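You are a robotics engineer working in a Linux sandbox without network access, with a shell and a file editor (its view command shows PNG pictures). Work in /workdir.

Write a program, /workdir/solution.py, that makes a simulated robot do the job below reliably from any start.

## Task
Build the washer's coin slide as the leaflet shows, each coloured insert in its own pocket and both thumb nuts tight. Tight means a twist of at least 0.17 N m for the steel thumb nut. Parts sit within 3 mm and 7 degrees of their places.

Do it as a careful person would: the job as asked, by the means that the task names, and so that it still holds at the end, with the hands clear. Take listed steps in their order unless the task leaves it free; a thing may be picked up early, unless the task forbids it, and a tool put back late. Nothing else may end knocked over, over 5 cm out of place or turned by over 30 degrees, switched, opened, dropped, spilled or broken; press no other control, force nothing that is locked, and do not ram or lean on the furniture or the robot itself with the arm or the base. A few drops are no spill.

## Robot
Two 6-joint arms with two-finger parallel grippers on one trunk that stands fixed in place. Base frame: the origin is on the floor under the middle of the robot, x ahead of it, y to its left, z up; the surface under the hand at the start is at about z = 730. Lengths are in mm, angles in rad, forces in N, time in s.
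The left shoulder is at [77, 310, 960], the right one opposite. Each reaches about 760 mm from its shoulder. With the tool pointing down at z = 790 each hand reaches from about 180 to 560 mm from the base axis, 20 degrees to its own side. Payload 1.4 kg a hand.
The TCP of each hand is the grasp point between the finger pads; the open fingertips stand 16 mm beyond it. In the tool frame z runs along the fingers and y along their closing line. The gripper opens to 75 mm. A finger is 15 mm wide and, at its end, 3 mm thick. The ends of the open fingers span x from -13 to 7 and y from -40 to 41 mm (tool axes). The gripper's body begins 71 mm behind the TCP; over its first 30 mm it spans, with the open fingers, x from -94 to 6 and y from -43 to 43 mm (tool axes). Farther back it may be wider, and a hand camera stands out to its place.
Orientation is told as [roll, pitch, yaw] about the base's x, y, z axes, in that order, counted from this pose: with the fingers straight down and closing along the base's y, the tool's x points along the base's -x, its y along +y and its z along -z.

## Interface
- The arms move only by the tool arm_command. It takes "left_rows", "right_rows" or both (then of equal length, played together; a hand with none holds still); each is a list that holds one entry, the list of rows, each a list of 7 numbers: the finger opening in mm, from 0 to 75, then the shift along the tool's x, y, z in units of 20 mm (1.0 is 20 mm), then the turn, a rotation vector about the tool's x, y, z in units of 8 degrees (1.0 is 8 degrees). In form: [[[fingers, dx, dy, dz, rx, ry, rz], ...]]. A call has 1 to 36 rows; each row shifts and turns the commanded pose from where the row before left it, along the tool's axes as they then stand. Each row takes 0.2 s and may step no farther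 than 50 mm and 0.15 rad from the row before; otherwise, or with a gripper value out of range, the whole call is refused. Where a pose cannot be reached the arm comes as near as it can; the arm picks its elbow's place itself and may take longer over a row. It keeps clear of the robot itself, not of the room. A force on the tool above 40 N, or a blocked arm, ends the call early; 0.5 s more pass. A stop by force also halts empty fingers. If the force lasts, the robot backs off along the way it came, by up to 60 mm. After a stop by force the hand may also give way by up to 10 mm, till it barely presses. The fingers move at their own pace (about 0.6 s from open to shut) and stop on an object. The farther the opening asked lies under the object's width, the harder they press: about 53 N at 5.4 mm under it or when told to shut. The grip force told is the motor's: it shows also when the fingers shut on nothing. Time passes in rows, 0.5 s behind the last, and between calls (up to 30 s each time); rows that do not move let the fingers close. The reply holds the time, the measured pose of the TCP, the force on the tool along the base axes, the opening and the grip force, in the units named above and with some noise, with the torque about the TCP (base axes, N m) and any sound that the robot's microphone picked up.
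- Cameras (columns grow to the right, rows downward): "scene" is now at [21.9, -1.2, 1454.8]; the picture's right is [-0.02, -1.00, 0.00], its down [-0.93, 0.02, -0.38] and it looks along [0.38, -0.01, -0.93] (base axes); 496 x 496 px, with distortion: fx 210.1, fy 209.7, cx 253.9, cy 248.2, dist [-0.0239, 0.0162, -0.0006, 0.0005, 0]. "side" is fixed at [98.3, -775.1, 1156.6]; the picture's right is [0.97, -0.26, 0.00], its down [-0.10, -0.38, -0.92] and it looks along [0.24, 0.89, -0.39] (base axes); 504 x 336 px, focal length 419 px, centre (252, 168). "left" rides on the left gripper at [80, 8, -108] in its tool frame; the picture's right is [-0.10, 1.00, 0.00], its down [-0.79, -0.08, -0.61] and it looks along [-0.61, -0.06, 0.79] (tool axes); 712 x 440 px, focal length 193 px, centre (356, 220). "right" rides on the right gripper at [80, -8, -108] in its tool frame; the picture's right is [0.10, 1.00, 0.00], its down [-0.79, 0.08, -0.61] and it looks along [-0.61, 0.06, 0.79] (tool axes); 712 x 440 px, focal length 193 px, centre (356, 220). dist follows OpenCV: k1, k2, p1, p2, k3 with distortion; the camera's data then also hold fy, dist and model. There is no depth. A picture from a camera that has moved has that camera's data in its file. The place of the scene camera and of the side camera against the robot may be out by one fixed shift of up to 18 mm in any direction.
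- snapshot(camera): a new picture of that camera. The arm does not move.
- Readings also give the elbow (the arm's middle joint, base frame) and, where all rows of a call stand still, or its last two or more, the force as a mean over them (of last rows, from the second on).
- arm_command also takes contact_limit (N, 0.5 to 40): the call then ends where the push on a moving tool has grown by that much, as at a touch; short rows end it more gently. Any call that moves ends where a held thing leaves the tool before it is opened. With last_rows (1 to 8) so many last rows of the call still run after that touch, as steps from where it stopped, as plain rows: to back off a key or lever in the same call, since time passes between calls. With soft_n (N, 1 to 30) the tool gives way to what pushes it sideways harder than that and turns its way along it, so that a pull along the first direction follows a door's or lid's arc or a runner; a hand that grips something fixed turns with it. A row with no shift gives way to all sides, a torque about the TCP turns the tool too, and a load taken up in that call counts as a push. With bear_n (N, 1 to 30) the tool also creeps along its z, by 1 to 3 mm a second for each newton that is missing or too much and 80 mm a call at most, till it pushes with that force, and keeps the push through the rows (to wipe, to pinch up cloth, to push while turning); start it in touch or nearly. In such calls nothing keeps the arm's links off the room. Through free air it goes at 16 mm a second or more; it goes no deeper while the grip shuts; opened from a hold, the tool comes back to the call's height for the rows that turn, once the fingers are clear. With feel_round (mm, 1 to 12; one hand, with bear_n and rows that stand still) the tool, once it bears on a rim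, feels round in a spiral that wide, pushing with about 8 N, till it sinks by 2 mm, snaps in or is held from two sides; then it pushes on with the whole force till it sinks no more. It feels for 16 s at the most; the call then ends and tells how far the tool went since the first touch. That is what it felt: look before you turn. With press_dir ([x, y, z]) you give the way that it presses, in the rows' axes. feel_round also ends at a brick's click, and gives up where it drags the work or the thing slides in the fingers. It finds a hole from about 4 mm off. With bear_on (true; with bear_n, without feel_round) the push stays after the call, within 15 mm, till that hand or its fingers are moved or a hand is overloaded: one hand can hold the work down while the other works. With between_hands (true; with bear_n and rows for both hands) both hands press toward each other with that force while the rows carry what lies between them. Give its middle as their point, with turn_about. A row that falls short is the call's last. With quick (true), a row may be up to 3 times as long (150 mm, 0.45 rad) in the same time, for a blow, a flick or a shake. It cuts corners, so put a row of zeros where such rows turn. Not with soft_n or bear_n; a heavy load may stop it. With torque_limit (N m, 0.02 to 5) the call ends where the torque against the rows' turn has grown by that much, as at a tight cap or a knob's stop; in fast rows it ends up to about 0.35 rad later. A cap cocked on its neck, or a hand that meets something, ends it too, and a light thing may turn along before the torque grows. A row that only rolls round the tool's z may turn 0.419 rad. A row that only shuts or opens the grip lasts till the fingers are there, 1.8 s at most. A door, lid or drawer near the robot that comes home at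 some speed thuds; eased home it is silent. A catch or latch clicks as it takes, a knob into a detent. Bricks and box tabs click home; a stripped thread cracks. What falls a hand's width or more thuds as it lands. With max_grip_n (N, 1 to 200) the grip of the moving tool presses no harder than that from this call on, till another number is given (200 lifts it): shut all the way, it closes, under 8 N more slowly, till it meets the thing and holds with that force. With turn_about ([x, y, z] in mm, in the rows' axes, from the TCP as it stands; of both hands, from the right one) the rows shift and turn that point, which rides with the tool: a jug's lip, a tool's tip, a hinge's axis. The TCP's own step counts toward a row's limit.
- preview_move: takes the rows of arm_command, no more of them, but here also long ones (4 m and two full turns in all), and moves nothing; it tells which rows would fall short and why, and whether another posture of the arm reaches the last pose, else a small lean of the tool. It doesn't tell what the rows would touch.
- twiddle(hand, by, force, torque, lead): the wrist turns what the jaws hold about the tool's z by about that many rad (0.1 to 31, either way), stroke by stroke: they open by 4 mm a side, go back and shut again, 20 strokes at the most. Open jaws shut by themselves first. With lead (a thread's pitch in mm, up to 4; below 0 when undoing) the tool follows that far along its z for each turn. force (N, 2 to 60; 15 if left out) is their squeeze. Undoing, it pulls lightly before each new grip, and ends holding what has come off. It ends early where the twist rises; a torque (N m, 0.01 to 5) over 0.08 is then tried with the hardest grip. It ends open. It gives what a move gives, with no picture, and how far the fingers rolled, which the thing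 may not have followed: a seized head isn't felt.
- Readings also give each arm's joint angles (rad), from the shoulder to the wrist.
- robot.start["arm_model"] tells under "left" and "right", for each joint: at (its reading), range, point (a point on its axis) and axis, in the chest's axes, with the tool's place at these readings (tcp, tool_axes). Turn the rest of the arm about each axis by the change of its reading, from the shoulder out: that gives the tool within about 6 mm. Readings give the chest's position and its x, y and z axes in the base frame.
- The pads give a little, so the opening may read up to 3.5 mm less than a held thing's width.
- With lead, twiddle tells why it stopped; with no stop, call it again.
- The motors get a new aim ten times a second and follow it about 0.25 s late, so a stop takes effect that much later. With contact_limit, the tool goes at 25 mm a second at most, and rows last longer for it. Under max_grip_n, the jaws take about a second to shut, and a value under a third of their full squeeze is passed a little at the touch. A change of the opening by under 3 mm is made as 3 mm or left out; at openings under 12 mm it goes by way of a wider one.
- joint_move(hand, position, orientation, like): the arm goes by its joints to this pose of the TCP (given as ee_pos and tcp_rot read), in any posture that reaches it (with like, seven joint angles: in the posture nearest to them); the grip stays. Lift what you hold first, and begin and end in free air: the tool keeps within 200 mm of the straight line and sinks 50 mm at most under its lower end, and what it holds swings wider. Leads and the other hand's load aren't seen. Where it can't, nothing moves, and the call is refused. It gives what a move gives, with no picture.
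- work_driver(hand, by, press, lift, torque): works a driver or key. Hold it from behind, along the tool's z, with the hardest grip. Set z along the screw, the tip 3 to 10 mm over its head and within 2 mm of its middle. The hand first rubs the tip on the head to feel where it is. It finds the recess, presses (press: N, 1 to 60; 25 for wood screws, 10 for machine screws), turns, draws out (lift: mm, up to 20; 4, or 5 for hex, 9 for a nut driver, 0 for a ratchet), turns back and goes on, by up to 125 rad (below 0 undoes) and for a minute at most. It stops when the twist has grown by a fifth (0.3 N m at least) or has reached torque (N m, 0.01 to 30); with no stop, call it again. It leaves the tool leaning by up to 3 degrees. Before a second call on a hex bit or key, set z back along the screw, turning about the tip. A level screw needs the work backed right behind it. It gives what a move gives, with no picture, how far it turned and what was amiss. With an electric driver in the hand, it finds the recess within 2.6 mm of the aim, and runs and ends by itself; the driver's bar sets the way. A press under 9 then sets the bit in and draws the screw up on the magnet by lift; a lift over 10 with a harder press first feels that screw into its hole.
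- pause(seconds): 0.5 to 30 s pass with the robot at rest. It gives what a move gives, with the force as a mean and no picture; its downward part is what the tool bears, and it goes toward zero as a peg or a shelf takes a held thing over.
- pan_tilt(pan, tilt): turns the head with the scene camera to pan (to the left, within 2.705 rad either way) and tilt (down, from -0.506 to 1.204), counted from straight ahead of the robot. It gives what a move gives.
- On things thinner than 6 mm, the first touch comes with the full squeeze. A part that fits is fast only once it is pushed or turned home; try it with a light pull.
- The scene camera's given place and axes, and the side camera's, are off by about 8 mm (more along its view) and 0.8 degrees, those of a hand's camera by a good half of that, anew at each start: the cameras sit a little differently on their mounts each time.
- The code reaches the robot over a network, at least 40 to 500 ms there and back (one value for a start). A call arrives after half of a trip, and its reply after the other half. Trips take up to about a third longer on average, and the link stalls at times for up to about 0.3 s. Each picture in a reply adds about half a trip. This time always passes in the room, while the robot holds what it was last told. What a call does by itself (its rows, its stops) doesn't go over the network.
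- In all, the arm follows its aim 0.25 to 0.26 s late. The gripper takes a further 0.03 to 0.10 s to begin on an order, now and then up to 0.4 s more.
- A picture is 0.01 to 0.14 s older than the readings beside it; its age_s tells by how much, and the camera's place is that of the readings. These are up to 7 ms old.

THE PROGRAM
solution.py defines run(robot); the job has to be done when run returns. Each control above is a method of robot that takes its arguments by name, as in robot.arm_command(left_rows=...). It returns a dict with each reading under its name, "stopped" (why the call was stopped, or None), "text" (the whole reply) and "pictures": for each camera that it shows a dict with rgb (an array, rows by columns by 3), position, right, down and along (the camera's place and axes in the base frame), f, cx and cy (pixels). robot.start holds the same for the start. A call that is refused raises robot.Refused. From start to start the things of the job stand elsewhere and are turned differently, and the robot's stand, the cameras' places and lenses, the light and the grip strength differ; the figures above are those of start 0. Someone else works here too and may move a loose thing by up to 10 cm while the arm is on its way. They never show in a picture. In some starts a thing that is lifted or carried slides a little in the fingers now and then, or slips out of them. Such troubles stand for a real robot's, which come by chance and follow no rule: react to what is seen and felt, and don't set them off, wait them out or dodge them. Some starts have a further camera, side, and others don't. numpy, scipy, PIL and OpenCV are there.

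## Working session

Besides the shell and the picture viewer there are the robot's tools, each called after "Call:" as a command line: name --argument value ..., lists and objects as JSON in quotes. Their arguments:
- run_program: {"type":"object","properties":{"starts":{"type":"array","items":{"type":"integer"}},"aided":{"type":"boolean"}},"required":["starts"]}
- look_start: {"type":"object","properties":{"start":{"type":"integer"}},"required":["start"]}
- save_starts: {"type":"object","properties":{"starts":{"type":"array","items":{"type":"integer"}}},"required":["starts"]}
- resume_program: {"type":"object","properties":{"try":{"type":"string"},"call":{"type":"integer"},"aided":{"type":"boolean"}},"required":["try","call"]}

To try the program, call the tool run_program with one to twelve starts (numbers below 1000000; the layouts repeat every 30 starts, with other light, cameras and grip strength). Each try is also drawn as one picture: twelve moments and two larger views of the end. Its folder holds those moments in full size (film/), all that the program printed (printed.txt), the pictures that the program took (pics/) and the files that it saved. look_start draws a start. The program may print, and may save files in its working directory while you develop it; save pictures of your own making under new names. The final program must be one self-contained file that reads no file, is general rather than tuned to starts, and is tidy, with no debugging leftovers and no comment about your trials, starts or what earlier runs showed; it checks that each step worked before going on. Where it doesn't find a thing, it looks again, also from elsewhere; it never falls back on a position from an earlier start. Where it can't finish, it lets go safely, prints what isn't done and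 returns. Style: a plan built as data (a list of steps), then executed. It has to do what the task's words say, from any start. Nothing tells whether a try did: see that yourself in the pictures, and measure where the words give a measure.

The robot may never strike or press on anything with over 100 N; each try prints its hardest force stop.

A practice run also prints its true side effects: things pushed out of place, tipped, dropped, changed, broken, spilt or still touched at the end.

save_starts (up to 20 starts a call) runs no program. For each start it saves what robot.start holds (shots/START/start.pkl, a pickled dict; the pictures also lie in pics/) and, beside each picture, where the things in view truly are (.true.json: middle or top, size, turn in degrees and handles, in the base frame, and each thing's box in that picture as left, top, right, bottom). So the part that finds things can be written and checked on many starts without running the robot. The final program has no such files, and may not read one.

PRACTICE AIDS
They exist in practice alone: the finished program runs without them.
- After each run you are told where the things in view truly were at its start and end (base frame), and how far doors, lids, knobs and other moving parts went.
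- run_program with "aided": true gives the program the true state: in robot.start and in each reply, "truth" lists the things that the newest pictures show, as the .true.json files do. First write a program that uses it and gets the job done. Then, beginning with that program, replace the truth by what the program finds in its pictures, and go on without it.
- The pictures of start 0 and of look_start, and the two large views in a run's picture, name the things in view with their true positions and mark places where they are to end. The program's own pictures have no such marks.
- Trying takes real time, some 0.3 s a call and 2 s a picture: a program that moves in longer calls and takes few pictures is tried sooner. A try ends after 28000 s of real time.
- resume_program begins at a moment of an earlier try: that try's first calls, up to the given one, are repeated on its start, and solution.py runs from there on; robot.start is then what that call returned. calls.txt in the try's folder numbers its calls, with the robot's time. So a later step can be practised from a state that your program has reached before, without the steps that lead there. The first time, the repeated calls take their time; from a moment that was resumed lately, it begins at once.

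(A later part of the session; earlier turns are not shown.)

Call:
run_program --starts '[133,93,112,94,106,107]'

```text
start 133: the program ran to its end; ended at 2017 s after 972 calls; force stops 0; side effects: none; picture: runs/039_start133/film.png
truly, at the start (base frame, mm): coin carrier middle [343.0, -182.0, 760.0], turned -98.0 degrees; guide roller middle [652.0, -33.0, 749.0], turned 1.0 degrees; guide roller middle [661.0, 284.0, 739.0], turned 176.0 degrees; guide roller middle [389.0, 258.0, 749.0], turned 116.0 degrees; guide roller middle [434.0, 103.0, 749.0], turned -6.0 degrees; return spring middle [350.0, 51.0, 748.0], turned 4.0 degrees; return spring middle [459.0, 147.0, 748.0], turned 157.0 degrees; ratchet bar middle [478.0, -372.0, 750.0], turned 53.0 degrees; yellow coin insert middle [448.0, -314.0, 753.0], turned -112.0 degrees; black blank insert middle [536.0, -276.0, 753.0], turned -144.0 degrees; blue coin insert middle [628.0, -208.0, 753.0], turned -101.0 degrees; green coin insert middle [664.0, -159.0, 753.0], turned -58.0 degrees; black blank insert middle [556.0, -380.0, 753.0], turned -152.0 degrees; yellow coin insert middle [419.0, -369.0, 753.0], turned 5.0 degrees; chute cover middle [525.0, 280.0, 755.0], turned 46.0 degrees; price plate middle [425.0, -309.0, 761.0], turned -94.0 degrees
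truly, at the end (base frame, mm): coin carrier middle [564.0, -85.0, 777.0], turned -94.0 degrees; guide roller middle [532.0, 4.0, 769.0], turned -6.0 degrees; guide roller middle [527.0, -56.0, 769.0], turned 11.0 degrees; guide roller middle [605.0, -62.0, 769.0], turned 98.0 degrees; guide roller middle [610.0, -2.0, 769.0], turned 51.0 degrees; return spring middle [592.0, 37.0, 768.0], turned -94.0 degrees; return spring middle [555.0, 41.0, 768.0], turned 86.0 degrees; ratchet bar middle [566.0, -44.0, 773.0], turned 85.0 degrees; yellow coin insert middle [544.0, -91.0, 776.0], turned -95.0 degrees; black blank insert middle [541.0, -137.0, 776.0], turned -95.0 degrees; blue coin insert middle [563.0, -93.0, 776.0], turned -95.0 degrees; green coin insert middle [560.0, -138.0, 776.0], turned -95.0 degrees; black blank insert middle [583.0, -94.0, 776.0], turned -94.0 degrees; yellow coin insert middle [579.0, -140.0, 776.0], turned 86.0 degrees; chute cover middle [570.0, -3.0, 799.0], turned -94.0 degrees; price plate middle [571.0, 11.0, 817.0], turned -94.0 degrees
 171 s: the guide roller is in place
 209 s: the guide roller is in place
 290 s: the guide roller is in place
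 397 s: the guide roller is in place
 456 s: the coin carrier is in place
 495 s: the ratchet bar is in place
 547 s: the return spring is in place
 579 s: the return spring is in place
 615 s: the black insert is in place
 650 s: the yellow insert is in place
 678 s: the blue insert is in place
 710 s: the green insert is in place
 748 s: the yellow insert is in place
 782 s: the black insert is in place
 845 s: the fingers did not get down beside the chute cover; trying again
 987 s: the chute cover is in place
1435 s: the nut holds against 0.41 N m
1441 s: the thumb nut is in place
1883 s: the nut holds against 0.32 N m
1890 s: the thumb nut is in place
1995 s: the price plate is in place
The coin slide is built and both nuts are tight.

start 93: the program ran to its end; ended at 2139 s after 1028 calls; force stops 0; side effects: none; picture: runs/039_start93/film.png
truly, at the start (base frame, mm): coin carrier middle [381.0, -25.0, 765.0], turned -92.0 degrees; guide roller middle [620.0, 177.0, 749.0], turned -82.0 degrees; guide roller middle [413.0, 291.0, 749.0], turned -60.0 degrees; guide roller middle [624.0, -108.0, 749.0], turned 20.0 degrees; guide roller middle [323.0, 247.0, 749.0], turned 178.0 degrees; return spring middle [485.0, 215.0, 748.0], turned -102.0 degrees; return spring middle [325.0, -27.0, 748.0], turned -103.0 degrees; ratchet bar middle [610.0, -192.0, 750.0], turned 140.0 degrees; yellow coin insert middle [446.0, -118.0, 753.0], turned -97.0 degrees; black blank insert middle [518.0, -335.0, 753.0], turned 146.0 degrees; blue coin insert middle [448.0, -50.0, 753.0], turned -116.0 degrees; green coin insert middle [445.0, -364.0, 743.0], turned 0.0 degrees; black blank insert middle [641.0, 14.0, 753.0], turned 97.0 degrees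; yellow coin insert middle [481.0, -169.0, 753.0], turned -124.0 degrees; chute cover middle [393.0, 195.0, 761.0], turned -92.0 degrees; price plate middle [405.0, -286.0, 761.0], turned -92.0 degrees
truly, at the end (base frame, mm): coin carrier middle [535.0, -57.0, 777.0], turned -92.0 degrees; guide roller middle [575.0, -31.0, 769.0], turned -23.0 degrees; guide roller middle [499.0, 31.0, 769.0], turned -42.0 degrees; guide roller middle [497.0, -29.0, 769.0], turned 60.0 degrees; guide roller middle [577.0, 29.0, 769.0], turned 90.0 degrees; return spring middle [558.0, 68.0, 768.0], turned -92.0 degrees; return spring middle [521.0, 69.0, 768.0], turned -92.0 degrees; ratchet bar middle [536.0, -16.0, 773.0], turned -92.0 degrees; yellow coin insert middle [553.0, -110.0, 776.0], turned -92.0 degrees; black blank insert middle [515.0, -109.0, 776.0], turned 88.0 degrees; blue coin insert middle [536.0, -63.0, 776.0], turned -92.0 degrees; green coin insert middle [534.0, -109.0, 776.0], turned 89.0 degrees; black blank insert middle [555.0, -64.0, 776.0], turned 88.0 degrees; yellow coin insert middle [517.0, -63.0, 776.0], turned -92.0 degrees; chute cover middle [538.0, 25.0, 799.0], turned -92.0 degrees; price plate middle [539.0, 39.0, 817.0], turned -92.0 degrees
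 177 s: the guide roller is in place
 217 s: the guide roller is in place
 251 s: the guide roller is in place
 319 s: the guide roller is in place
 360 s: the coin carrier is in place
 429 s: the ratchet bar is in place
 478 s: the return spring is in place
 513 s: the return spring is in place
 647 s: the black insert is in place
 692 s: the yellow insert is in place
 732 s: the blue insert is in place
 808 s: the green insert is in place
 841 s: the fingers did not get down beside the yellow insert; trying again
 948 s: the yellow insert is in place
1032 s: the black insert is in place
1095 s: the chute cover is in place
1593 s: the nut holds against 0.41 N m
1599 s: the thumb nut is in place
1995 s: the nut holds against 0.41 N m
2003 s: the thumb nut is in place
2122 s: the price plate is in place
The coin slide is built and both nuts are tight.

start 112: the program ran to its end; ended at 2638 s after 1301 calls; force stops 0; side effects: none; picture: runs/039_start112/film.png
truly, at the start (base frame, mm): coin carrier middle [431.0, 159.0, 765.0], turned 107.0 degrees; guide roller middle [657.0, 256.0, 749.0], turned 9.0 degrees; guide roller middle [560.0, 325.0, 749.0], turned 69.0 degrees; guide roller middle [314.0, 282.0, 739.0], turned -2.0 degrees; guide roller middle [499.0, 277.0, 749.0], turned -143.0 degrees; return spring middle [650.0, 364.0, 748.0], turned -41.0 degrees; return spring middle [344.0, 93.0, 748.0], turned 116.0 degrees; ratchet bar middle [396.0, -245.0, 750.0], turned 13.0 degrees; yellow coin insert middle [599.0, -152.0, 753.0], turned 23.0 degrees; black blank insert middle [471.0, 7.0, 753.0], turned -55.0 degrees; blue coin insert middle [638.0, -224.0, 753.0], turned -40.0 degrees; green coin insert middle [436.0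, -294.0, 734.0], turned 24.0 degrees; black blank insert middle [684.0, -25.0, 753.0], turned -112.0 degrees; yellow coin insert middle [430.0, -131.0, 753.0], turned -83.0 degrees; chute cover middle [403.0, 357.0, 757.0], turned -177.0 degrees; price plate middle [472.0, -203.0, 761.0], turned -85.0 degrees
truly, at the end (base frame, mm): coin carrier middle [574.0, 40.0, 777.0], turned -85.0 degrees; guide roller middle [528.0, 123.0, 769.0], turned -86.0 degrees; guide roller middle [611.0, 69.0, 769.0], turned 154.0 degrees; guide roller middle [606.0, 129.0, 769.0], turned -80.0 degrees; guide roller middle [533.0, 63.0, 769.0], turned -173.0 degrees; return spring middle [544.0, 164.0, 768.0], turned -85.0 degrees; return spring middle [582.0, 167.0, 768.0], turned 95.0 degrees; ratchet bar middle [570.0, 82.0, 773.0], turned 95.0 degrees; yellow coin insert middle [556.0, 31.0, 776.0], turned 95.0 degrees; black blank insert middle [560.0, -14.0, 776.0], turned -85.0 degrees; blue coin insert middle [575.0, 33.0, 776.0], turned -85.0 degrees; green coin insert middle [578.0, -12.0, 776.0], turned 95.0 degrees; black blank insert middle [593.0, 35.0, 776.0], turned -85.0 degrees; yellow coin insert middle [598.0, -11.0, 776.0], turned -84.0 degrees; chute cover middle [567.0, 122.0, 799.0], turned -84.0 degrees; price plate middle [566.0, 135.0, 817.0], turned 94.0 degrees
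 256 s: the guide roller is in place
 310 s: the guide roller is in place
 344 s: the guide roller is in place
 380 s: the guide roller is in place
 469 s: the coin carrier is in place
 568 s: the ratchet bar is in place
 650 s: the return spring is in place
 690 s: the return spring is in place
 833 s: the black insert is in place
 878 s: the yellow insert is in place
 940 s: the blue insert is in place
1013 s: the green insert is in place
1097 s: the yellow insert is in place
1134 s: the black insert is in place
1199 s: the chute cover is in place
1657 s: the nut holds against 0.49 N m
1666 s: the thumb nut is in place
1999 s: the nut holds against 0.37 N m
2009 s: the thumb nut is in place
2316 s: the price plate did not go in; trying again
2618 s: the price plate is in place
The coin slide is built and both nuts are tight.

start 94: the program ran to its end; ended at 2658 s after 1089 calls; force stops 0; side effects: none; picture: runs/039_start94/film.png
truly, at the start (base frame, mm): coin carrier middle [405.0, 32.0, 765.0], turned -88.0 degrees; guide roller middle [666.0, 55.0, 749.0], turned 51.0 degrees; guide roller middle [465.0, 51.0, 749.0], turned -79.0 degrees; guide roller middle [556.0, 355.0, 749.0], turned -146.0 degrees; guide roller middle [496.0, 254.0, 749.0], turned 82.0 degrees; return spring middle [643.0, 272.0, 748.0], turned 117.0 degrees; return spring middle [671.0, 343.0, 745.0], turned -3.0 degrees; ratchet bar middle [329.0, 81.0, 750.0], turned -25.0 degrees; yellow coin insert middle [356.0, -227.0, 753.0], turned 52.0 degrees; black blank insert middle [460.0, 81.0, 753.0], turned 7.0 degrees; blue coin insert middle [336.0, -181.0, 753.0], turned 135.0 degrees; green coin insert middle [495.0, -275.0, 753.0], turned 56.0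 degrees; black blank insert middle [668.0, -312.0, 734.0], turned 1.0 degrees; yellow coin insert middle [418.0, -230.0, 753.0], turned 61.0 degrees; chute cover middle [407.0, 362.0, 754.0], turned 67.0 degrees; price plate middle [445.0, -227.0, 761.0], turned -88.0 degrees
truly, at the end (base frame, mm): coin carrier middle [560.0, 9.0, 777.0], turned -88.0 degrees; guide roller middle [597.0, 97.0, 769.0], turned 45.0 degrees; guide roller middle [599.0, 37.0, 769.0], turned -48.0 degrees; guide roller middle [519.0, 95.0, 769.0], turned -174.0 degrees; guide roller middle [521.0, 35.0, 769.0], turned 75.0 degrees; return spring middle [576.0, 135.0, 768.0], turned -89.0 degrees; ratchet bar middle [559.0, 50.0, 773.0], turned 92.0 degrees; yellow coin insert middle [580.0, -44.0, 776.0], turned 91.0 degrees; black blank insert middle [580.0, 3.0, 776.0], turned -88.0 degrees; blue coin insert middle [561.0, 3.0, 776.0], turned 92.0 degrees; green coin insert middle [562.0, -44.0, 776.0], turned 91.0 degrees; black blank insert middle [543.0, -45.0, 776.0], turned 91.0 degrees; yellow coin insert middle [542.0, 2.0, 776.0], turned 92.0 degrees; chute cover middle [558.0, 91.0, 799.0], turned -88.0 degrees; price plate middle [558.0, 105.0, 817.0], turned -88.0 degrees; steel thumb nut middle [599.0, 67.0, 800.0], turned -144.0 degrees
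 251 s: the guide roller is in place
 302 s: the guide roller is in place
 356 s: the guide roller is in place
 430 s: the guide roller is in place
 536 s: the coin carrier is in place
 589 s: the ratchet bar slid too far in the fingers; trying again
 762 s: the ratchet bar is in place
 848 s: the return spring is in place
 857 s: the return spring is not there; trying again
 971 s: the return spring is in place
1051 s: the black insert is in place
1164 s: the yellow insert is in place
1261 s: the blue insert is in place
1317 s: the green insert is in place
1420 s: the yellow insert is in place
1637 s: the black insert is in place
1710 s: the chute cover is in place
2138 s: the nut holds against 0.35 N m
2145 s: the thumb nut is in place
2497 s: the nut holds against 0.41 N m
2506 s: the thumb nut is in place
2637 s: the price plate is in place
The coin slide is built and both nuts are tight.

start 106: the program ran to its end; ended at 2314 s after 1061 calls; force stops 0; side effects: none; picture: runs/039_start106/film.png
truly, at the start (base frame, mm): coin carrier middle [409.0, 87.0, 765.0], turned 70.0 degrees; guide roller middle [298.0, 242.0, 739.0], turned 86.0 degrees; guide roller middle [645.0, 292.0, 749.0], turned -66.0 degrees; guide roller middle [591.0, 279.0, 749.0], turned 76.0 degrees; guide roller middle [468.0, 399.0, 749.0], turned 130.0 degrees; return spring middle [523.0, 426.0, 738.0], turned -17.0 degrees; return spring middle [574.0, 344.0, 748.0], turned -66.0 degrees; ratchet bar middle [319.0, -159.0, 750.0], turned 18.0 degrees; yellow coin insert middle [359.0, -109.0, 753.0], turned -148.0 degrees; black blank insert middle [641.0, -173.0, 753.0], turned -84.0 degrees; blue coin insert middle [648.0, 99.0, 753.0], turned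 51.0 degrees; green coin insert middle [399.0, -122.0, 753.0], turned -114.0 degrees; black blank insert middle [459.0, -280.0, 743.0], turned 97.0 degrees; yellow coin insert middle [452.0, -59.0, 753.0], turned 126.0 degrees; chute cover middle [405.0, 301.0, 761.0], turned -92.0 degrees; price plate middle [418.0, -181.0, 761.0], turned -92.0 degrees
truly, at the end (base frame, mm): coin carrier middle [547.0, 49.0, 777.0], turned -92.0 degrees; guide roller middle [509.0, 76.0, 769.0], turned -47.0 degrees; guide roller middle [586.0, 74.0, 769.0], turned -37.0 degrees; guide roller middle [588.0, 134.0, 769.0], turned 74.0 degrees; guide roller middle [511.0, 136.0, 769.0], turned -124.0 degrees; return spring middle [532.0, 173.0, 768.0], turned -92.0 degrees; return spring middle [570.0, 173.0, 768.0], turned 89.0 degrees; ratchet bar middle [548.0, 90.0, 773.0], turned 88.0 degrees; yellow coin insert middle [564.0, -5.0, 776.0], turned -92.0 degrees; black blank insert middle [565.0, 41.0, 776.0], turned -92.0 degrees; blue coin insert middle [546.0, 42.0, 776.0], turned 88.0 degrees; green coin insert middle [545.0, -4.0, 776.0], turned -92.0 degrees; black blank insert middle [526.0, -3.0, 776.0], turned -92.0 degrees; yellow coin insert middle [528.0, 43.0, 776.0], turned 88.0 degrees; chute cover middle [549.0, 131.0, 799.0], turned -92.0 degrees; price plate middle [549.0, 145.0, 817.0], turned -92.0 degrees
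 211 s: the guide roller is in place
 246 s: the guide roller is in place
 322 s: the guide roller is in place
 422 s: the guide roller is in place
 447 s: the coin carrier slipped; trying again
 637 s: the coin carrier is in place
 678 s: the ratchet bar is in place
 722 s: the return spring is in place
 786 s: the return spring is in place
 829 s: the black insert is in place
 892 s: the yellow insert is in place
 972 s: the blue insert is in place
1023 s: the green insert is in place
1069 s: the yellow insert is in place
1153 s: the black insert is in place
1218 s: the chute cover is in place
1605 s: the nut holds against 0.32 N m
1612 s: the thumb nut is in place
1838 s: the thumb nut did not go in; trying again
2198 s: the nut holds against 0.36 N m
2207 s: the thumb nut is in place
2296 s: the price plate is in place
The coin slide is built and both nuts are tight.

start 107: the program ran to its end; ended at 1799 s after 778 calls; force stops 0; side effects: none; picture: runs/039_start107/film.png
truly, at the start (base frame, mm): coin carrier middle [262.0, -98.0, 765.0], turned -96.0 degrees; guide roller middle [525.0, 168.0, 749.0], turned -125.0 degrees; guide roller middle [538.0, 241.0, 739.0], turned 180.0 degrees; guide roller middle [522.0, 12.0, 749.0], turned 61.0 degrees; guide roller middle [330.0, -69.0, 749.0], turned 164.0 degrees; return spring middle [532.0, 123.0, 748.0], turned -167.0 degrees; return spring middle [460.0, 64.0, 748.0], turned -123.0 degrees; ratchet bar middle [454.0, -468.0, 736.0], turned 3.0 degrees; yellow coin insert middle [513.0, -106.0, 753.0], turned 158.0 degrees; black blank insert middle [474.0, -351.0, 753.0], turned 83.0 degrees; blue coin insert middle [223.0, -308.0, 753.0], turned -24.0 degrees; green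 coin insert middle [505.0, -265.0, 753.0], turned -140.0 degrees; black blank insert middle [446.0, -382.0, 753.0], turned 69.0 degrees; yellow coin insert middle [216.0, -393.0, 753.0], turned -140.0 degrees; chute cover middle [298.0, 182.0, 760.0], turned 21.0 degrees; price plate middle [268.0, -360.0, 761.0], turned -96.0 degrees
truly, at the end (base frame, mm): coin carrier middle [413.0, -140.0, 777.0], turned -96.0 degrees; guide roller middle [454.0, -117.0, 769.0], turned -34.0 degrees; guide roller middle [377.0, -110.0, 769.0], turned 10.0 degrees; guide roller middle [383.0, -50.0, 769.0], turned -24.0 degrees; guide roller middle [461.0, -58.0, 769.0], turned 177.0 degrees; return spring middle [444.0, -16.0, 768.0], turned 84.0 degrees; return spring middle [407.0, -12.0, 768.0], turned 84.0 degrees; ratchet bar middle [417.0, -99.0, 773.0], turned 84.0 degrees; yellow coin insert middle [394.0, -145.0, 776.0], turned 84.0 degrees; black blank insert middle [432.0, -149.0, 776.0], turned 84.0 degrees; blue coin insert middle [413.0, -147.0, 776.0], turned 84.0 degrees; green coin insert middle [408.0, -192.0, 776.0], turned -96.0 degrees; black blank insert middle [389.0, -191.0, 776.0], turned 84.0 degrees; yellow coin insert middle [427.0, -195.0, 776.0], turned -96.0 degrees; chute cover middle [422.0, -57.0, 799.0], turned -96.0 degrees; price plate middle [424.0, -45.0, 817.0], turned -96.0 degrees
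 193 s: the guide roller is in place
 250 s: the guide roller is in place
 288 s: the guide roller is in place
 330 s: the guide roller is in place
 461 s: the coin carrier is in place
 587 s: the ratchet bar is in place
 642 s: the return spring is in place
 700 s: the return spring is in place
 768 s: the black insert is in place
 827 s: the yellow insert is in place
 871 s: the blue insert is in place
 906 s: the green insert is in place
 938 s: the yellow insert is in place
 975 s: the black insert is in place
1040 s: the chute cover is in place
1049 s: the thumb nut is not there; trying again
1419 s: the nut holds against 0.34 N m
1427 s: the thumb nut is in place
1704 s: the nut holds against 0.36 N m
1711 s: the thumb nut is in place
1776 s: the price plate is in place
The coin slide is built and both nuts are tight.
```

```bash
cd /workdir; ls; cmp solution.py runs/039_start133/solution.py && echo same; ls runs | tail -20; cat ends.py; cat endviews.py
```

```text
__pycache__
a1.py
a2.py
a3.py
a4.py
b1.py
b2.py
b3.py
b4.py
b5.py
b6.py
ba0.pkl
ba1.py
ba2.py
cals.pkl
e1.py
e2.py
e3.py
e4.py
e5.py
e6.py
e7.py
e8.py
ed.py
ends.py
ends.txt
ends37.txt
endviews.py
exp_a.py
exp_joint.py
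exp_joint2.py
exp_play.py
exp_prev.py
exp_survey.py
f1.py
final.py
final_solution.py
finger.pkl
g0.pkl
g1.pkl
g2.pkl
g3.pkl
gauge.py
geo.py
h1.py
h2.py
hpar.pkl
kfit.pkl
kfit.py
kfit2.py
kfit3.py
kin.py
lib.py
match0.pkl
mk.sh
mont.py
names.py
o2.py
ortho.py
p1.py
p2.pkl
p2.py
p3.py
p4.py
p5.py
p6.py
pics
play.pkl
plot.py
reach1.py
rect_leaf.py
replay.py
rows.pkl
runs
seq.py
shots
solution.py
solution_run31.py
solution_run37.py
solution_run39.py
src
src_ctx10
src_ctx11
src_ctx7
src_ctx8
src_ctx9
src_run30
src_run31
src_run37
src_run39
start0
steps.py
steps18.py
steps4.py
steps5.py
steps_plate.py
t1.py
t10.py
t11.py
t12.py
t13.py
t14.py
t15.py
t16.py
t17.py
t18.py
t19.py
t2.py
t20.py
t21.py
t22.py
t23.py
t24.py
t25.py
t26.py
t27.log
t27.py
t28.py
t29.py
t3.py
t30.py
t31.py
t32.py
t33.py
t34.py
t35.py
t36.py
t37.py
t38.py
t39.py
t4.py
t40.py
t41.py
t42.py
t43.py
t44.py
t45.py
t46.py
t47.py
t48.py
t49.py
t5.py
t50.py
t51.py
t52.py
t53.py
t54.py
t55.py
t56.py
t57.py
t58.py
t59.py
t6.py
t60.py
t61.py
t62.py
t63.py
t64.py
t65.py
t66.py
t67.py
t68.py
t69.py
t7.py
t70.py
t71.py
t72.py
t73.py
t74.py
t75.py
t76.py
t77.py
t78.py
t79.py
t8.py
t80.py
t81.py
t82.py
t83.py
t84.py
t85.py
t86.py
t87.py
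t88.py
t89.py
t9.py
t90.py
t91.py
tiles.py
tstat.py
v
vtools.py
zoom.py
same
033_start89
034_start87
035_start80
035_start87
036_start80
036_start89
037_start100
037_start101
037_start102
037_start103
037_start104
037_start105
038_start103
038_start43
039_start106
039_start107
039_start112
039_start133
039_start93
039_start94
import numpy as np,sys
N=dict(C=[(0,-56.5)],R=[(a,b) for a in(39,-39) for b in(30,-30)],S=[(19,69),(-19,69)],T=[(0,-15.5)],Y=[(19,-109.5),(-19,-63.5)],K=[(19,-63.5),(-19,-109.5)],B=[(0,-63.5)],G=[(0,-109.5)],V=[(0,26)],P=[(0,39)])
for l in open(sys.argv[1]):
    s,r=l.strip().split('|');P=[(x.split()[0],np.array(x.split()[1:],float)) for x in r.split(';')]
    o=np.mean([v[:2] for k,v in P if k=='R'],0);a=np.radians(P[0][1][3]+90)
    for _ in range(2):
        z=[(k,complex(*(v[:2]-o))*np.exp(-1j*a),v) for k,v in P];m=[(k,w,min((complex(*n) for n in N[k]),key=lambda n:abs(n-w)),v) for k,w,v in z]
        a+=np.angle(sum(w*n.conjugate() for k,w,n,v in m if k in'RS'))
    print(s,'worst mm %.1f %s'%max((abs(w-n),k) for k,w,n,v in m),'worst deg %.1f %s'%max((abs((v[3]-np.degrees(a))%180-90),k) for k,w,n,v in m if len(v)>3),'carrier y %.1f'%m[0][1].imag)
import sys,glob,cv2,numpy as np,re
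row=[]
for r in sys.argv[1:]:
    num=lambda x:int(x.split('/')[-1].split('_')[0])
    f=sorted(glob.glob(f'/workdir/runs/{r}/pics/*_left.png')+glob.glob(f'/workdir/runs/{r}/pics/*_right.png'),key=num)
    for x in f[-3:]:
        im=cv2.resize(cv2.imread(x)[0:270,116:596],None,fx=.66,fy=.66,interpolation=cv2.INTER_AREA);cv2.putText(im,r[9:],(3,14),0,.5,(0,255,255),2);row.append(im)
cv2.imwrite('/workdir/v/a.png',np.vstack([np.hstack(row[k:k+3]) for k in range(0,len(row),3)]))
```

```bash
cd /workdir; cat runs/039_start112/printed.txt | tail -40; ls runs/039_start112; ls runs/039_start112/film; ls runs/039_start112/pics | tail -40
```

```text
 256 s: the guide roller is in place
 310 s: the guide roller is in place
 344 s: the guide roller is in place
 380 s: the guide roller is in place
 469 s: the coin carrier is in place
 568 s: the ratchet bar is in place
 650 s: the return spring is in place
 690 s: the return spring is in place
 833 s: the black insert is in place
 878 s: the yellow insert is in place
 940 s: the blue insert is in place
1013 s: the green insert is in place
1097 s: the yellow insert is in place
1134 s: the black insert is in place
1199 s: the chute cover is in place
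1657 s: the nut holds against 0.49 N m
1666 s: the thumb nut is in place
1999 s: the nut holds against 0.37 N m
2009 s: the thumb nut is in place
2316 s: the price plate did not go in; trying again
2618 s: the price plate is in place
The coin slide is built and both nuts are tight.
calls.txt
film
film.png
pics
printed.txt
solution.py
00_0s.png
01_48s.png
02_108s.png
03_254s.png
04_394s.png
05_613s.png
06_851s.png
07_1057s.png
08_1303s.png
09_1790s.png
10_2210s.png
11_2638s.png
905_right.json
905_right.png
907_right.json
907_right.png
910_right.json
910_right.png
912_right.json
912_right.png
916_right.json
916_right.png
918_right.json
918_right.png
920_right.json
920_right.png
922_right.json
922_right.png
924_right.json
924_right.png
927_right.json
927_right.png
931_left.json
931_left.png
941_left.json
941_left.png
948_left.json
948_left.png
955_left.json
955_left.png
963_left.json
963_left.png
973_left.json
973_left.png
990_right.json
990_right.png
992_right.json
992_right.png
994_right.json
994_right.png
996_right.json
996_right.png
```

View /workdir/runs/039_start112/film.png

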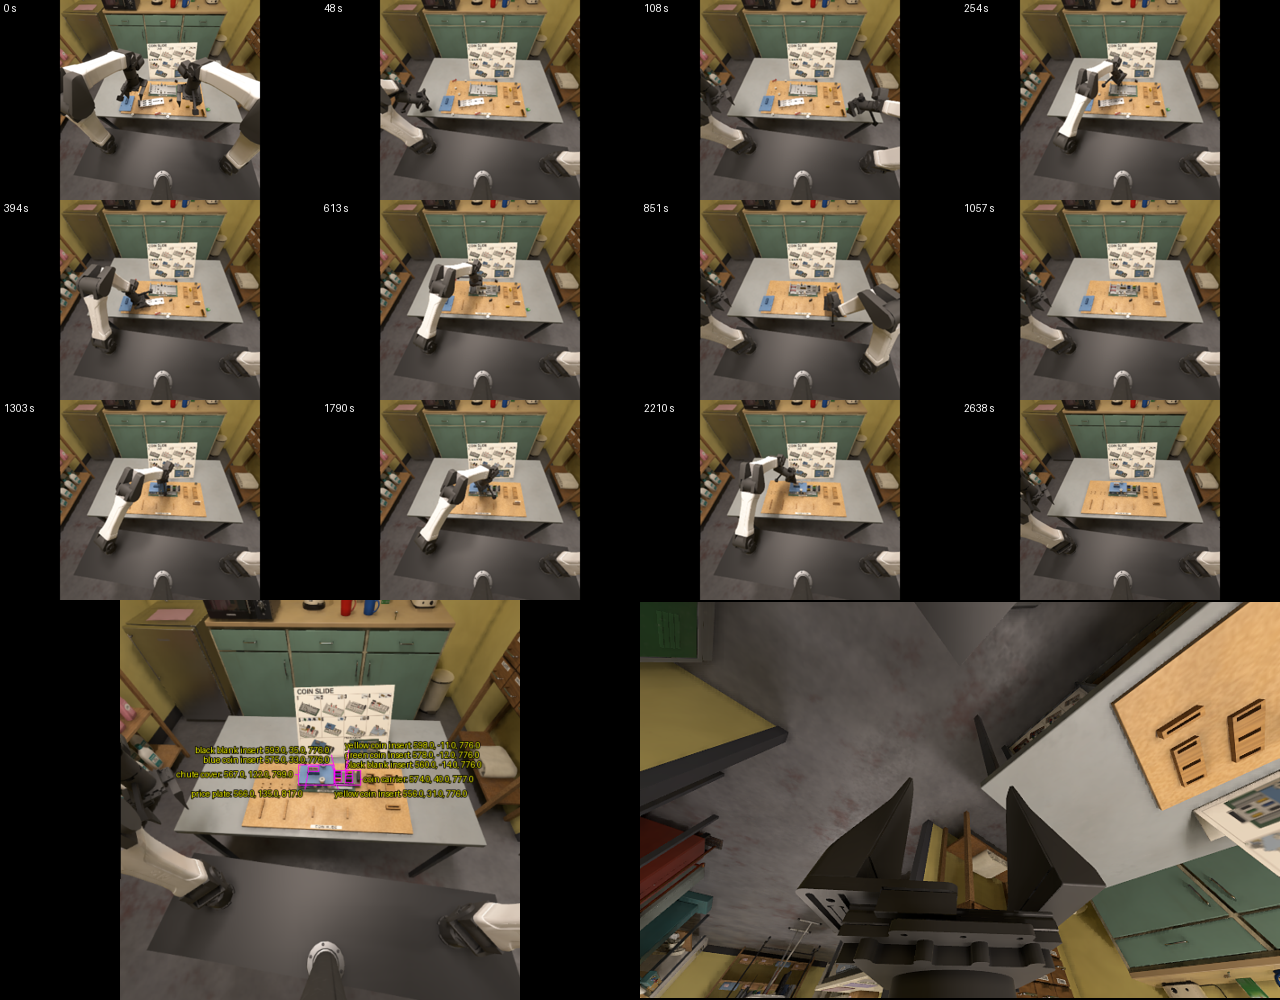

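```bash
cd /workdir; cat > ends39.txt <<'E'
133|C 564 -85 777 -94;R 532 4 769;R 527 -56 769;R 605 -62 769;R 610 -2 769;S 592 37 768 -94;S 555 41 768 86;T 566 -44 773 85;Y 544 -91 776 -95;K 541 -137 776 -95;B 563 -93 776 -95;G 560 -138 776 -95;K 583 -94 776 -94;Y 579 -140 776 86;V 570 -3 799 -94;P 571 11 817 -94
93|C 535 -57 777 -92;R 575 -31 769;R 499 31 769;R 497 -29 769;R 577 29 769;S 558 68 768 -92;S 521 69 768 -92;T 536 -16 773 -92;Y 553 -110 776 -92;K 515 -109 776 88;B 536 -63 776 -92;G 534 -109 776 89;K 555 -64 776 88;Y 517 -63 776 -92;V 538 25 799 -92;P 539 39 817 -92
112|C 574 40 777 -85;R 528 123 769;R 611 69 769;R 606 129 769;R 533 63 769;S 544 164 768 -85;S 582 167 768 95;T 570 82 773 95;Y 556 31 776 95;K 560 -14 776 -85;B 575 33 776 -85;G 578 -12 776 95;K 593 35 776 -85;Y 598 -11 776 -84;V 567 122 799 -84;P 566 135 817 94
94|C 560 9 777 -88;R 597 97 769;R 599 37 769;R 519 95 769;R 521 35 769;S 576 135 768 -89;T 559 50 773 92;Y 580 -44 776 91;K 580 3 776 -88;B 561 3 776 92;G 562 -44 776 91;K 543 -45 776 91;Y 542 2 776 92;V 558 91 799 -88;P 558 105 817 -88
106|C 547 49 777 -92;R 509 76 769;R 586 74 769;R 588 134 769;R 511 136 769;S 532 173 768 -92;S 570 173 768 89;T 548 90 773 88;Y 564 -5 776 -92;K 565 41 776 -92;B 546 42 776 88;G 545 -4 776 -92;K 526 -3 776 -92;Y 528 43 776 88;V 549 131 799 -92;P 549 145 817 -92
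107|C 413 -140 777 -96;R 454 -117 769;R 377 -110 769;R 383 -50 769;R 461 -58 769;S 444 -16 768 84;S 407 -12 768 84;T 417 -99 773 84;Y 394 -145 776 84;K 432 -149 776 84;B 413 -147 776 84;G 408 -192 776 -96;K 389 -191 776 84;Y 427 -195 776 -96;V 422 -57 799 -96;P 424 -45 817 -96
E
python ends.py ends39.txt; grep -n -i "plate\|LETTERING" solution.py; ls src
```

```text
133 worst mm 1.5 S worst deg 0.6 Y carrier y -56.2
93 worst mm 1.1 B worst deg 0.8 G carrier y -57.0
112 worst mm 1.7 T worst deg 1.1 Y carrier y -56.2
94 worst mm 1.5 Y worst deg 0.6 Y carrier y -57.0
106 worst mm 1.6 S worst deg 0.8 S carrier y -56.0
107 worst mm 1.4 P worst deg 0.3 Y carrier y -56.5
599:INSERT_BLOCK, PLATE_BLOCK = (-13, 13, -4, 4, 1.5, 27), (-21.5, 21.5, -2.5, 2.5, 0, 42)
631:PLATE = Kind("price plate", Shape(2.5).box(*PLATE_BLOCK), [-0.05, 0.14, -0.15, 0.1, 0.12, 0.3],
633:             [(1, PLATE_BLOCK, along(2, 30, 35)), (2, PLATE_BLOCK, along(2, 21)),
634:              (0, PLATE_BLOCK, along(2, 30, 35, 12))], lookalikes=QUARTER_TURNS)
635:PRICE_LETTERING = np.array(list(product(range(-16, 17), [0], range(28, 37))))
744:    def template(self, T):
917:        points, expected = Outline(picture, FIXTURE, np.eye(4), reach=480).template(np.eye(4))
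1463:            points, expected = outline.template(T)
1590:        if self.kind is PLATE:
1591:            lettering = np.array([apply(p.T, PRICE_LETTERING) for p in options])
1592:            merits *= np.exp(8 * np.mean([cut.tints(cut.project(lettering))[..., 0] for cut in self.cuts], (0, 2)))
1646:SEARCH_ORDER = [COVER, CARRIER, PLATE, BLUE, GREEN, SPRING, YELLOW, RATCHET, BLACK, ROLLER, NUT]
1816:        The plate is looked at again when its turn comes, as a jolt makes it lean in its holder."""
1833:        self.discover(SCATTER, self.pictures, [(PLATE, np.r_[HOLDER, 21])])
1836:            part.certain = part.fit > 0.33 and (standing or not part.kind.lookalikes) and part.kind is not PLATE
1897:    shallow = [-4, -2.7, -1.4] if kind is PLATE else [-1.5] if kind in INSERTS else []
1997:    for rest, headings in kind.rests[:3] + [(levelled(kind, part.T)[:3, :3], math.pi)] * (kind in INSERTS + [PLATE]):
2546:               Step(PLATE, (-13.1, 0, 10), [16, 10], 6, on=COVER)]
a_geom.py
b_shape.py
c_models.py
c_parts.py
d_vision.py
e_arm.py
f_views.py
g_find.py
h_bench.py
i_plan.py
j_work.py
k_steps.py
l_run.py
x_dev.py
```

```bash
cd /workdir; sed -n 560,660p solution.py; cat seq.py; python endviews.py 039_start133 039_start93 039_start112 039_start94 039_start106 039_start107
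```

```text
def ratchet_shape():
    """Of the teeth's ridges, only the outer two stand out in a picture."""
    shape = Shape(2.5).box(-25.5, 25.5, -6, 6, 0, 18, chamfer=1.5, edges=("low", "side"))
    for side, (x, z) in product((-1, 1), ((25.5, 18), (21, 21))):
        shape.line(np.array([side * x, -6, z]), np.array([side * x, 6, z]), UP, np.array([side, 0, 0]))
    for x in range(-21, 22, 6):
        ends = [np.array([[x - 3, y, 18], [x, y, 21], [x + 3, y, 18]], float) for y in (-6, 6)]
        shape.solid(*ends, ())
        for end, k in product(ends, (0, 2)):
            shape.line(end[k], end[1], unit([0, end[0, 1], 0]), unit([k - 1, 0, 1]))
    return shape


def insert_shape(slotted):
    shape = Shape(2.0).box(-13, 13, -4, 4, 0, 27, chamfer=1.5)
    return shape.rim(-11.5, 11.5, -1.35, 1.35, 27) if slotted else shape


def cover_shape():
    shape = Shape(4.0).box(-71, 71, -50, 50, 0, 6).box(-39, 12.8, -8, 8, 6, 26).rim(-35.1, 8.9, -3.05, 3.05, 26)
    return shape.ring(26, 40, 3.75, 6).ring(26, -40, 3.75, 6)


def nut_shape():
    shape = Shape(2.5).post(0, 0, 7, 0, 5.6).post(0, 0, 12.3, 5.6, 16.3).ring(0, 0, 2.6, 16.3).ring(0, 0, 2.6, 0, -1)
    for rib in raised(circle(0, 0, 12.3, 10), 0):
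        shape.line(rib + 5.6 * UP, rib + 16.3 * UP, unit(rib), unit(rib), 0)
    return shape


def along(axis, *places):
    return [place * np.eye(3)[axis] for place in places]


UPRIGHT, ON_FACE, ON_SIDE, ON_HEAD = np.eye(3), rx(QUARTER), ry(QUARTER), rx(math.pi)
HALF_TURN = [rz(math.pi)]
QUARTER_TURNS = [ry(k * QUARTER) for k in (1, 2, 3)]
INSERT_BLOCK, PLATE_BLOCK = (-13, 13, -4, 4, 1.5, 27), (-21.5, 21.5, -2.5, 2.5, 0, 42)

ROLLER = Kind("guide roller", roller_shape(), [-0.15, 0.25, 0.0, 0.06, 0.08, 0.2], [(UPRIGHT, 0), (ON_SIDE, math.pi)],
              [(1, (-3.5, 3.5, -9, 9, 0, 18), along(2, 9, 12)), (2, (-7, 7, -7, 7, 0, 18), along(2, 9))],
              flips=[ON_HEAD], is_round=True)
CARRIER = Kind("coin carrier", carrier_shape(), [-0.16, 0.2, -0.3, 0.1, 0.15, 0.5], [(UPRIGHT, 2 * math.pi)],
               [(0, (87.8, 101, -23.1, 23.1, 12.8, 33.6), [(94.4, y, 21) for y in (0, 4, -4)]),
                (1, (-101, 101, -29, 29, 1.5, 12.8), [(x, 0, 6) for x in (10, 14, 6, 18, 2)])],
               lookalikes=HALF_TURN, weight=(1.9, 12))
RATCHET = Kind("ratchet bar", ratchet_shape(), [0.08, -0.45, -0.65, 0.1, 0.18, 0.38],
               [(UPRIGHT, math.pi), (ON_FACE, 2 * math.pi)],
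               [(axis, (-25.5, 25.5, -6, 6, 1.5, 18.5), along(2, 11, 15, 7)) for axis in (1, 0)],
               flips=HALF_TURN, lookalikes=[ON_HEAD])
SPRING = Kind("return spring", Shape(2.5).post(0, 0, 7.5, 0, 43), [0.5, 0.14, -0.9, 0.2, 0.15, 0.3],
              [(ON_SIDE, math.pi)],
              [(1, (-3.5, 3.5, -7.5, 7.5, 0, 43), along(2, 21.5, 26, 32)),
               (2, (-6, 6, -6, 6, 0, 43), [(0, 0, 21.5), (3.5, 0, 21.5)])],
              flips=[ON_HEAD], is_round=True)
INSERTS = YELLOW, BLUE, GREEN, BLACK = [
    Kind(name + " insert", insert_shape(name != "black"), tint, [(UPRIGHT, math.pi), (ON_FACE, QUARTER)],
         [(0, INSERT_BLOCK, along(2, 19, 14, 23)), (1, INSERT_BLOCK, along(2, 19, 14, 23)),
          (2, (-13, 13, -4, 4, 0, 27), along(2, 13.5))], flips=HALF_TURN, lookalikes=QUARTER_TURNS)
    for name, tint in (("yellow", [0.05, -0.8, -0.4, 0.1, 0.2, 0.35]), ("blue", [-0.33, 0.65, -0.8, 0.15, 0.17, 0.35]),
                       ("green", [-0.6, -0.14, -0.55, 0.15, 0.15, 0.35]),
                       ("black", [-0.06, 0.12, -1.15, 0.11, 0.14, 0.35]))]
COVER = Kind("chute cover", cover_shape(), [-0.44, 0.55, -0.1, 0.1, 0.1, 0.3], [(UPRIGHT, 2 * math.pi)],
             [(0, (-39, 12.8, -8, 8, 6, 26), [(-13.1, 0, 16)]), (1, (-39, 12.8, -8, 8, 6, 26), [(-2, 0, 16)])],
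             lookalikes=HALF_TURN, weight=(1.3, -2))
NUT = Kind("thumb nut", nut_shape(), [-0.11, 0.18, -0.42, 0.11, 0.18, 0.45],
           [(UPRIGHT, 0), (ON_HEAD, 0), (ON_SIDE, 2 * math.pi), (ry(46.6 * DEG), 2 * math.pi)],
           [(1, (-4.5, 4.5, -12.3, 12.3, 5.6, 16.3), along(2, 11)), (2, (-5, 5, -5, 5, 0, 16.3), along(2, 8.15))],
           lookalikes=[ON_HEAD], is_round=True, middle=11 * UP)
PLATE = Kind("price plate", Shape(2.5).box(*PLATE_BLOCK), [-0.05, 0.14, -0.15, 0.1, 0.12, 0.3],
             [(rz(-math.pi), math.pi), (ON_FACE, QUARTER)],
             [(1, PLATE_BLOCK, along(2, 30, 35)), (2, PLATE_BLOCK, along(2, 21)),
              (0, PLATE_BLOCK, along(2, 30, 35, 12))], lookalikes=QUARTER_TURNS)
PRICE_LETTERING = np.array(list(product(range(-16, 17), [0], range(28, 37))))


# ---------------------------------------------------------------- pictures

class Picture:
    """A picture with the pose of its camera: as told by the robot, and as worked out in the work frame."""

    numbers = itertools.count()

    def __init__(self, data):
        self.number = next(self.numbers)
        self.rgb = np.ascontiguousarray(data["rgb"])
        self.focal = np.array([data["f"], data.get("fy", data["f"])], float)
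        self.centre = np.array([data["cx"], data["cy"]]) - 0.5
        self.distortion = data.get("dist")
        u, _, v = np.linalg.svd(np.column_stack([data["right"], data["down"], data["along"]]))
        self.told = pose(data["position"], u @ v)
        self.pose = self.told
        self.free = np.ones(self.rgb.shape[:2], np.uint8)
        self.thin_edges, self.wood = None, np.zeros(3)

    def pixels(self, local):
        """Where points given in the camera's own axes show."""
        flat = local[..., :2] / np.maximum(local[..., 2:], 1.0)
        if self.distortion is not None:
import sys,glob,cv2,numpy as np
r,a,b=sys.argv[1],float(sys.argv[2]),float(sys.argv[3]);N=int(sys.argv[4]) if len(sys.argv)>4 else 30
num=lambda x:int(x.split('/')[-1].split('_')[0])
f=[x for x in sorted(glob.glob(f'/workdir/runs/{r}/pics/*.png'),key=num) if num(x)>0]
t=[float(l.split()[1]) for l in open(f'/workdir/runs/{r}/calls.txt') if 'snapshot' in l];print(len(f),len(t))
s=[(x,y) for x,y in zip(f,t) if a<=y<=b];print(len(s));s=[s[int(k)] for k in np.unique(np.linspace(0,len(s)-1,N).round())]
ims=[]
for x,y in s:
    im=cv2.imread(x)[0:330,106:606];im=cv2.resize(np.clip(im*(200/np.percentile(im,90)),0,255).astype('u1'),(300,198),interpolation=cv2.INTER_AREA);cv2.putText(im,'%.0f %s'%(y,x.split('_')[-1][0]),(3,16),0,.55,(0,0,255),2);ims.append(im)
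ims+=[0*ims[0]]*(-len(ims)%6);cv2.imwrite('/workdir/v/a.png',np.vstack([np.hstack(ims[k:k+6]) for k in range(0,len(ims),6)]))
```

View /workdir/v/a.png

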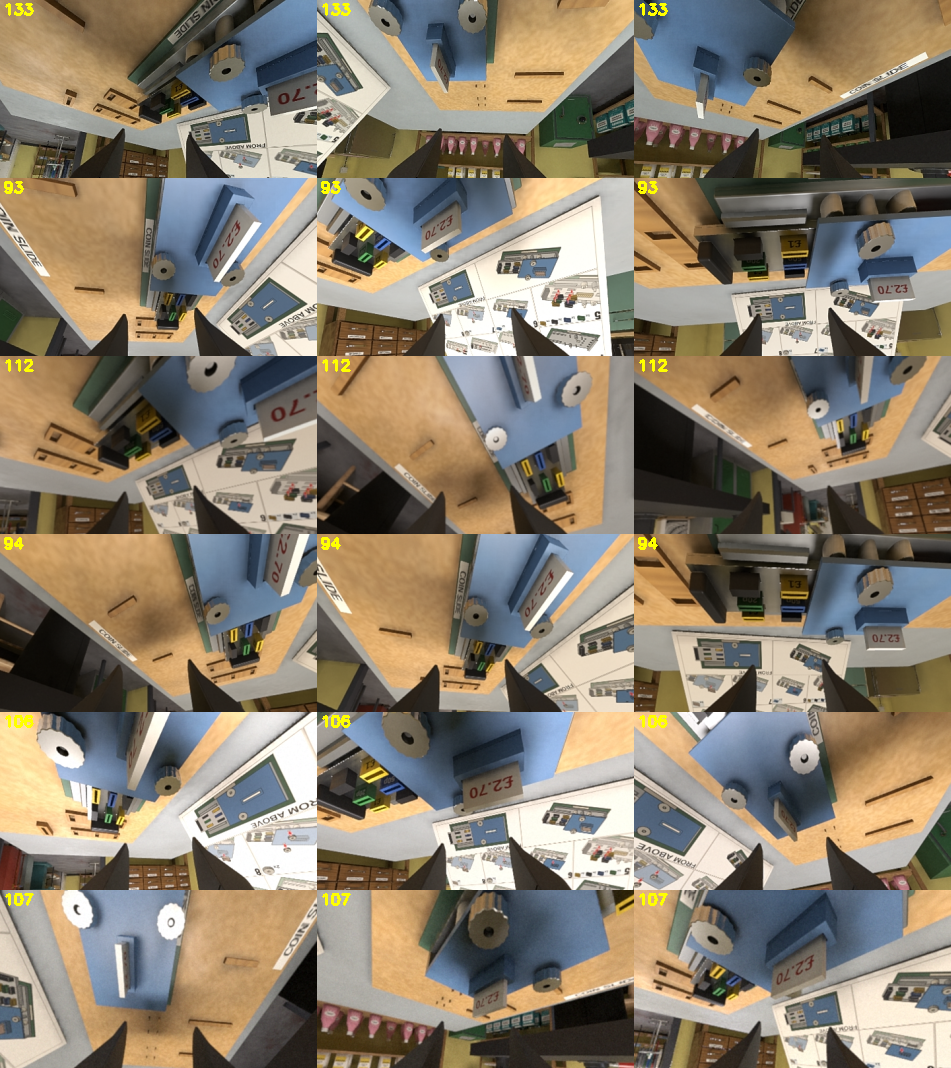

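```bash
cd /workdir; cat runs/039_start94/printed.txt; cmp solution.py solution_run39.py && echo same
```

```text
 251 s: the guide roller is in place
 302 s: the guide roller is in place
 356 s: the guide roller is in place
 430 s: the guide roller is in place
 536 s: the coin carrier is in place
 589 s: the ratchet bar slid too far in the fingers; trying again
 762 s: the ratchet bar is in place
 848 s: the return spring is in place
 857 s: the return spring is not there; trying again
 971 s: the return spring is in place
1051 s: the black insert is in place
1164 s: the yellow insert is in place
1261 s: the blue insert is in place
1317 s: the green insert is in place
1420 s: the yellow insert is in place
1637 s: the black insert is in place
1710 s: the chute cover is in place
2138 s: the nut holds against 0.35 N m
2145 s: the thumb nut is in place
2497 s: the nut holds against 0.41 N m
2506 s: the thumb nut is in place
2637 s: the price plate is in place
The coin slide is built and both nuts are tight.
same
```

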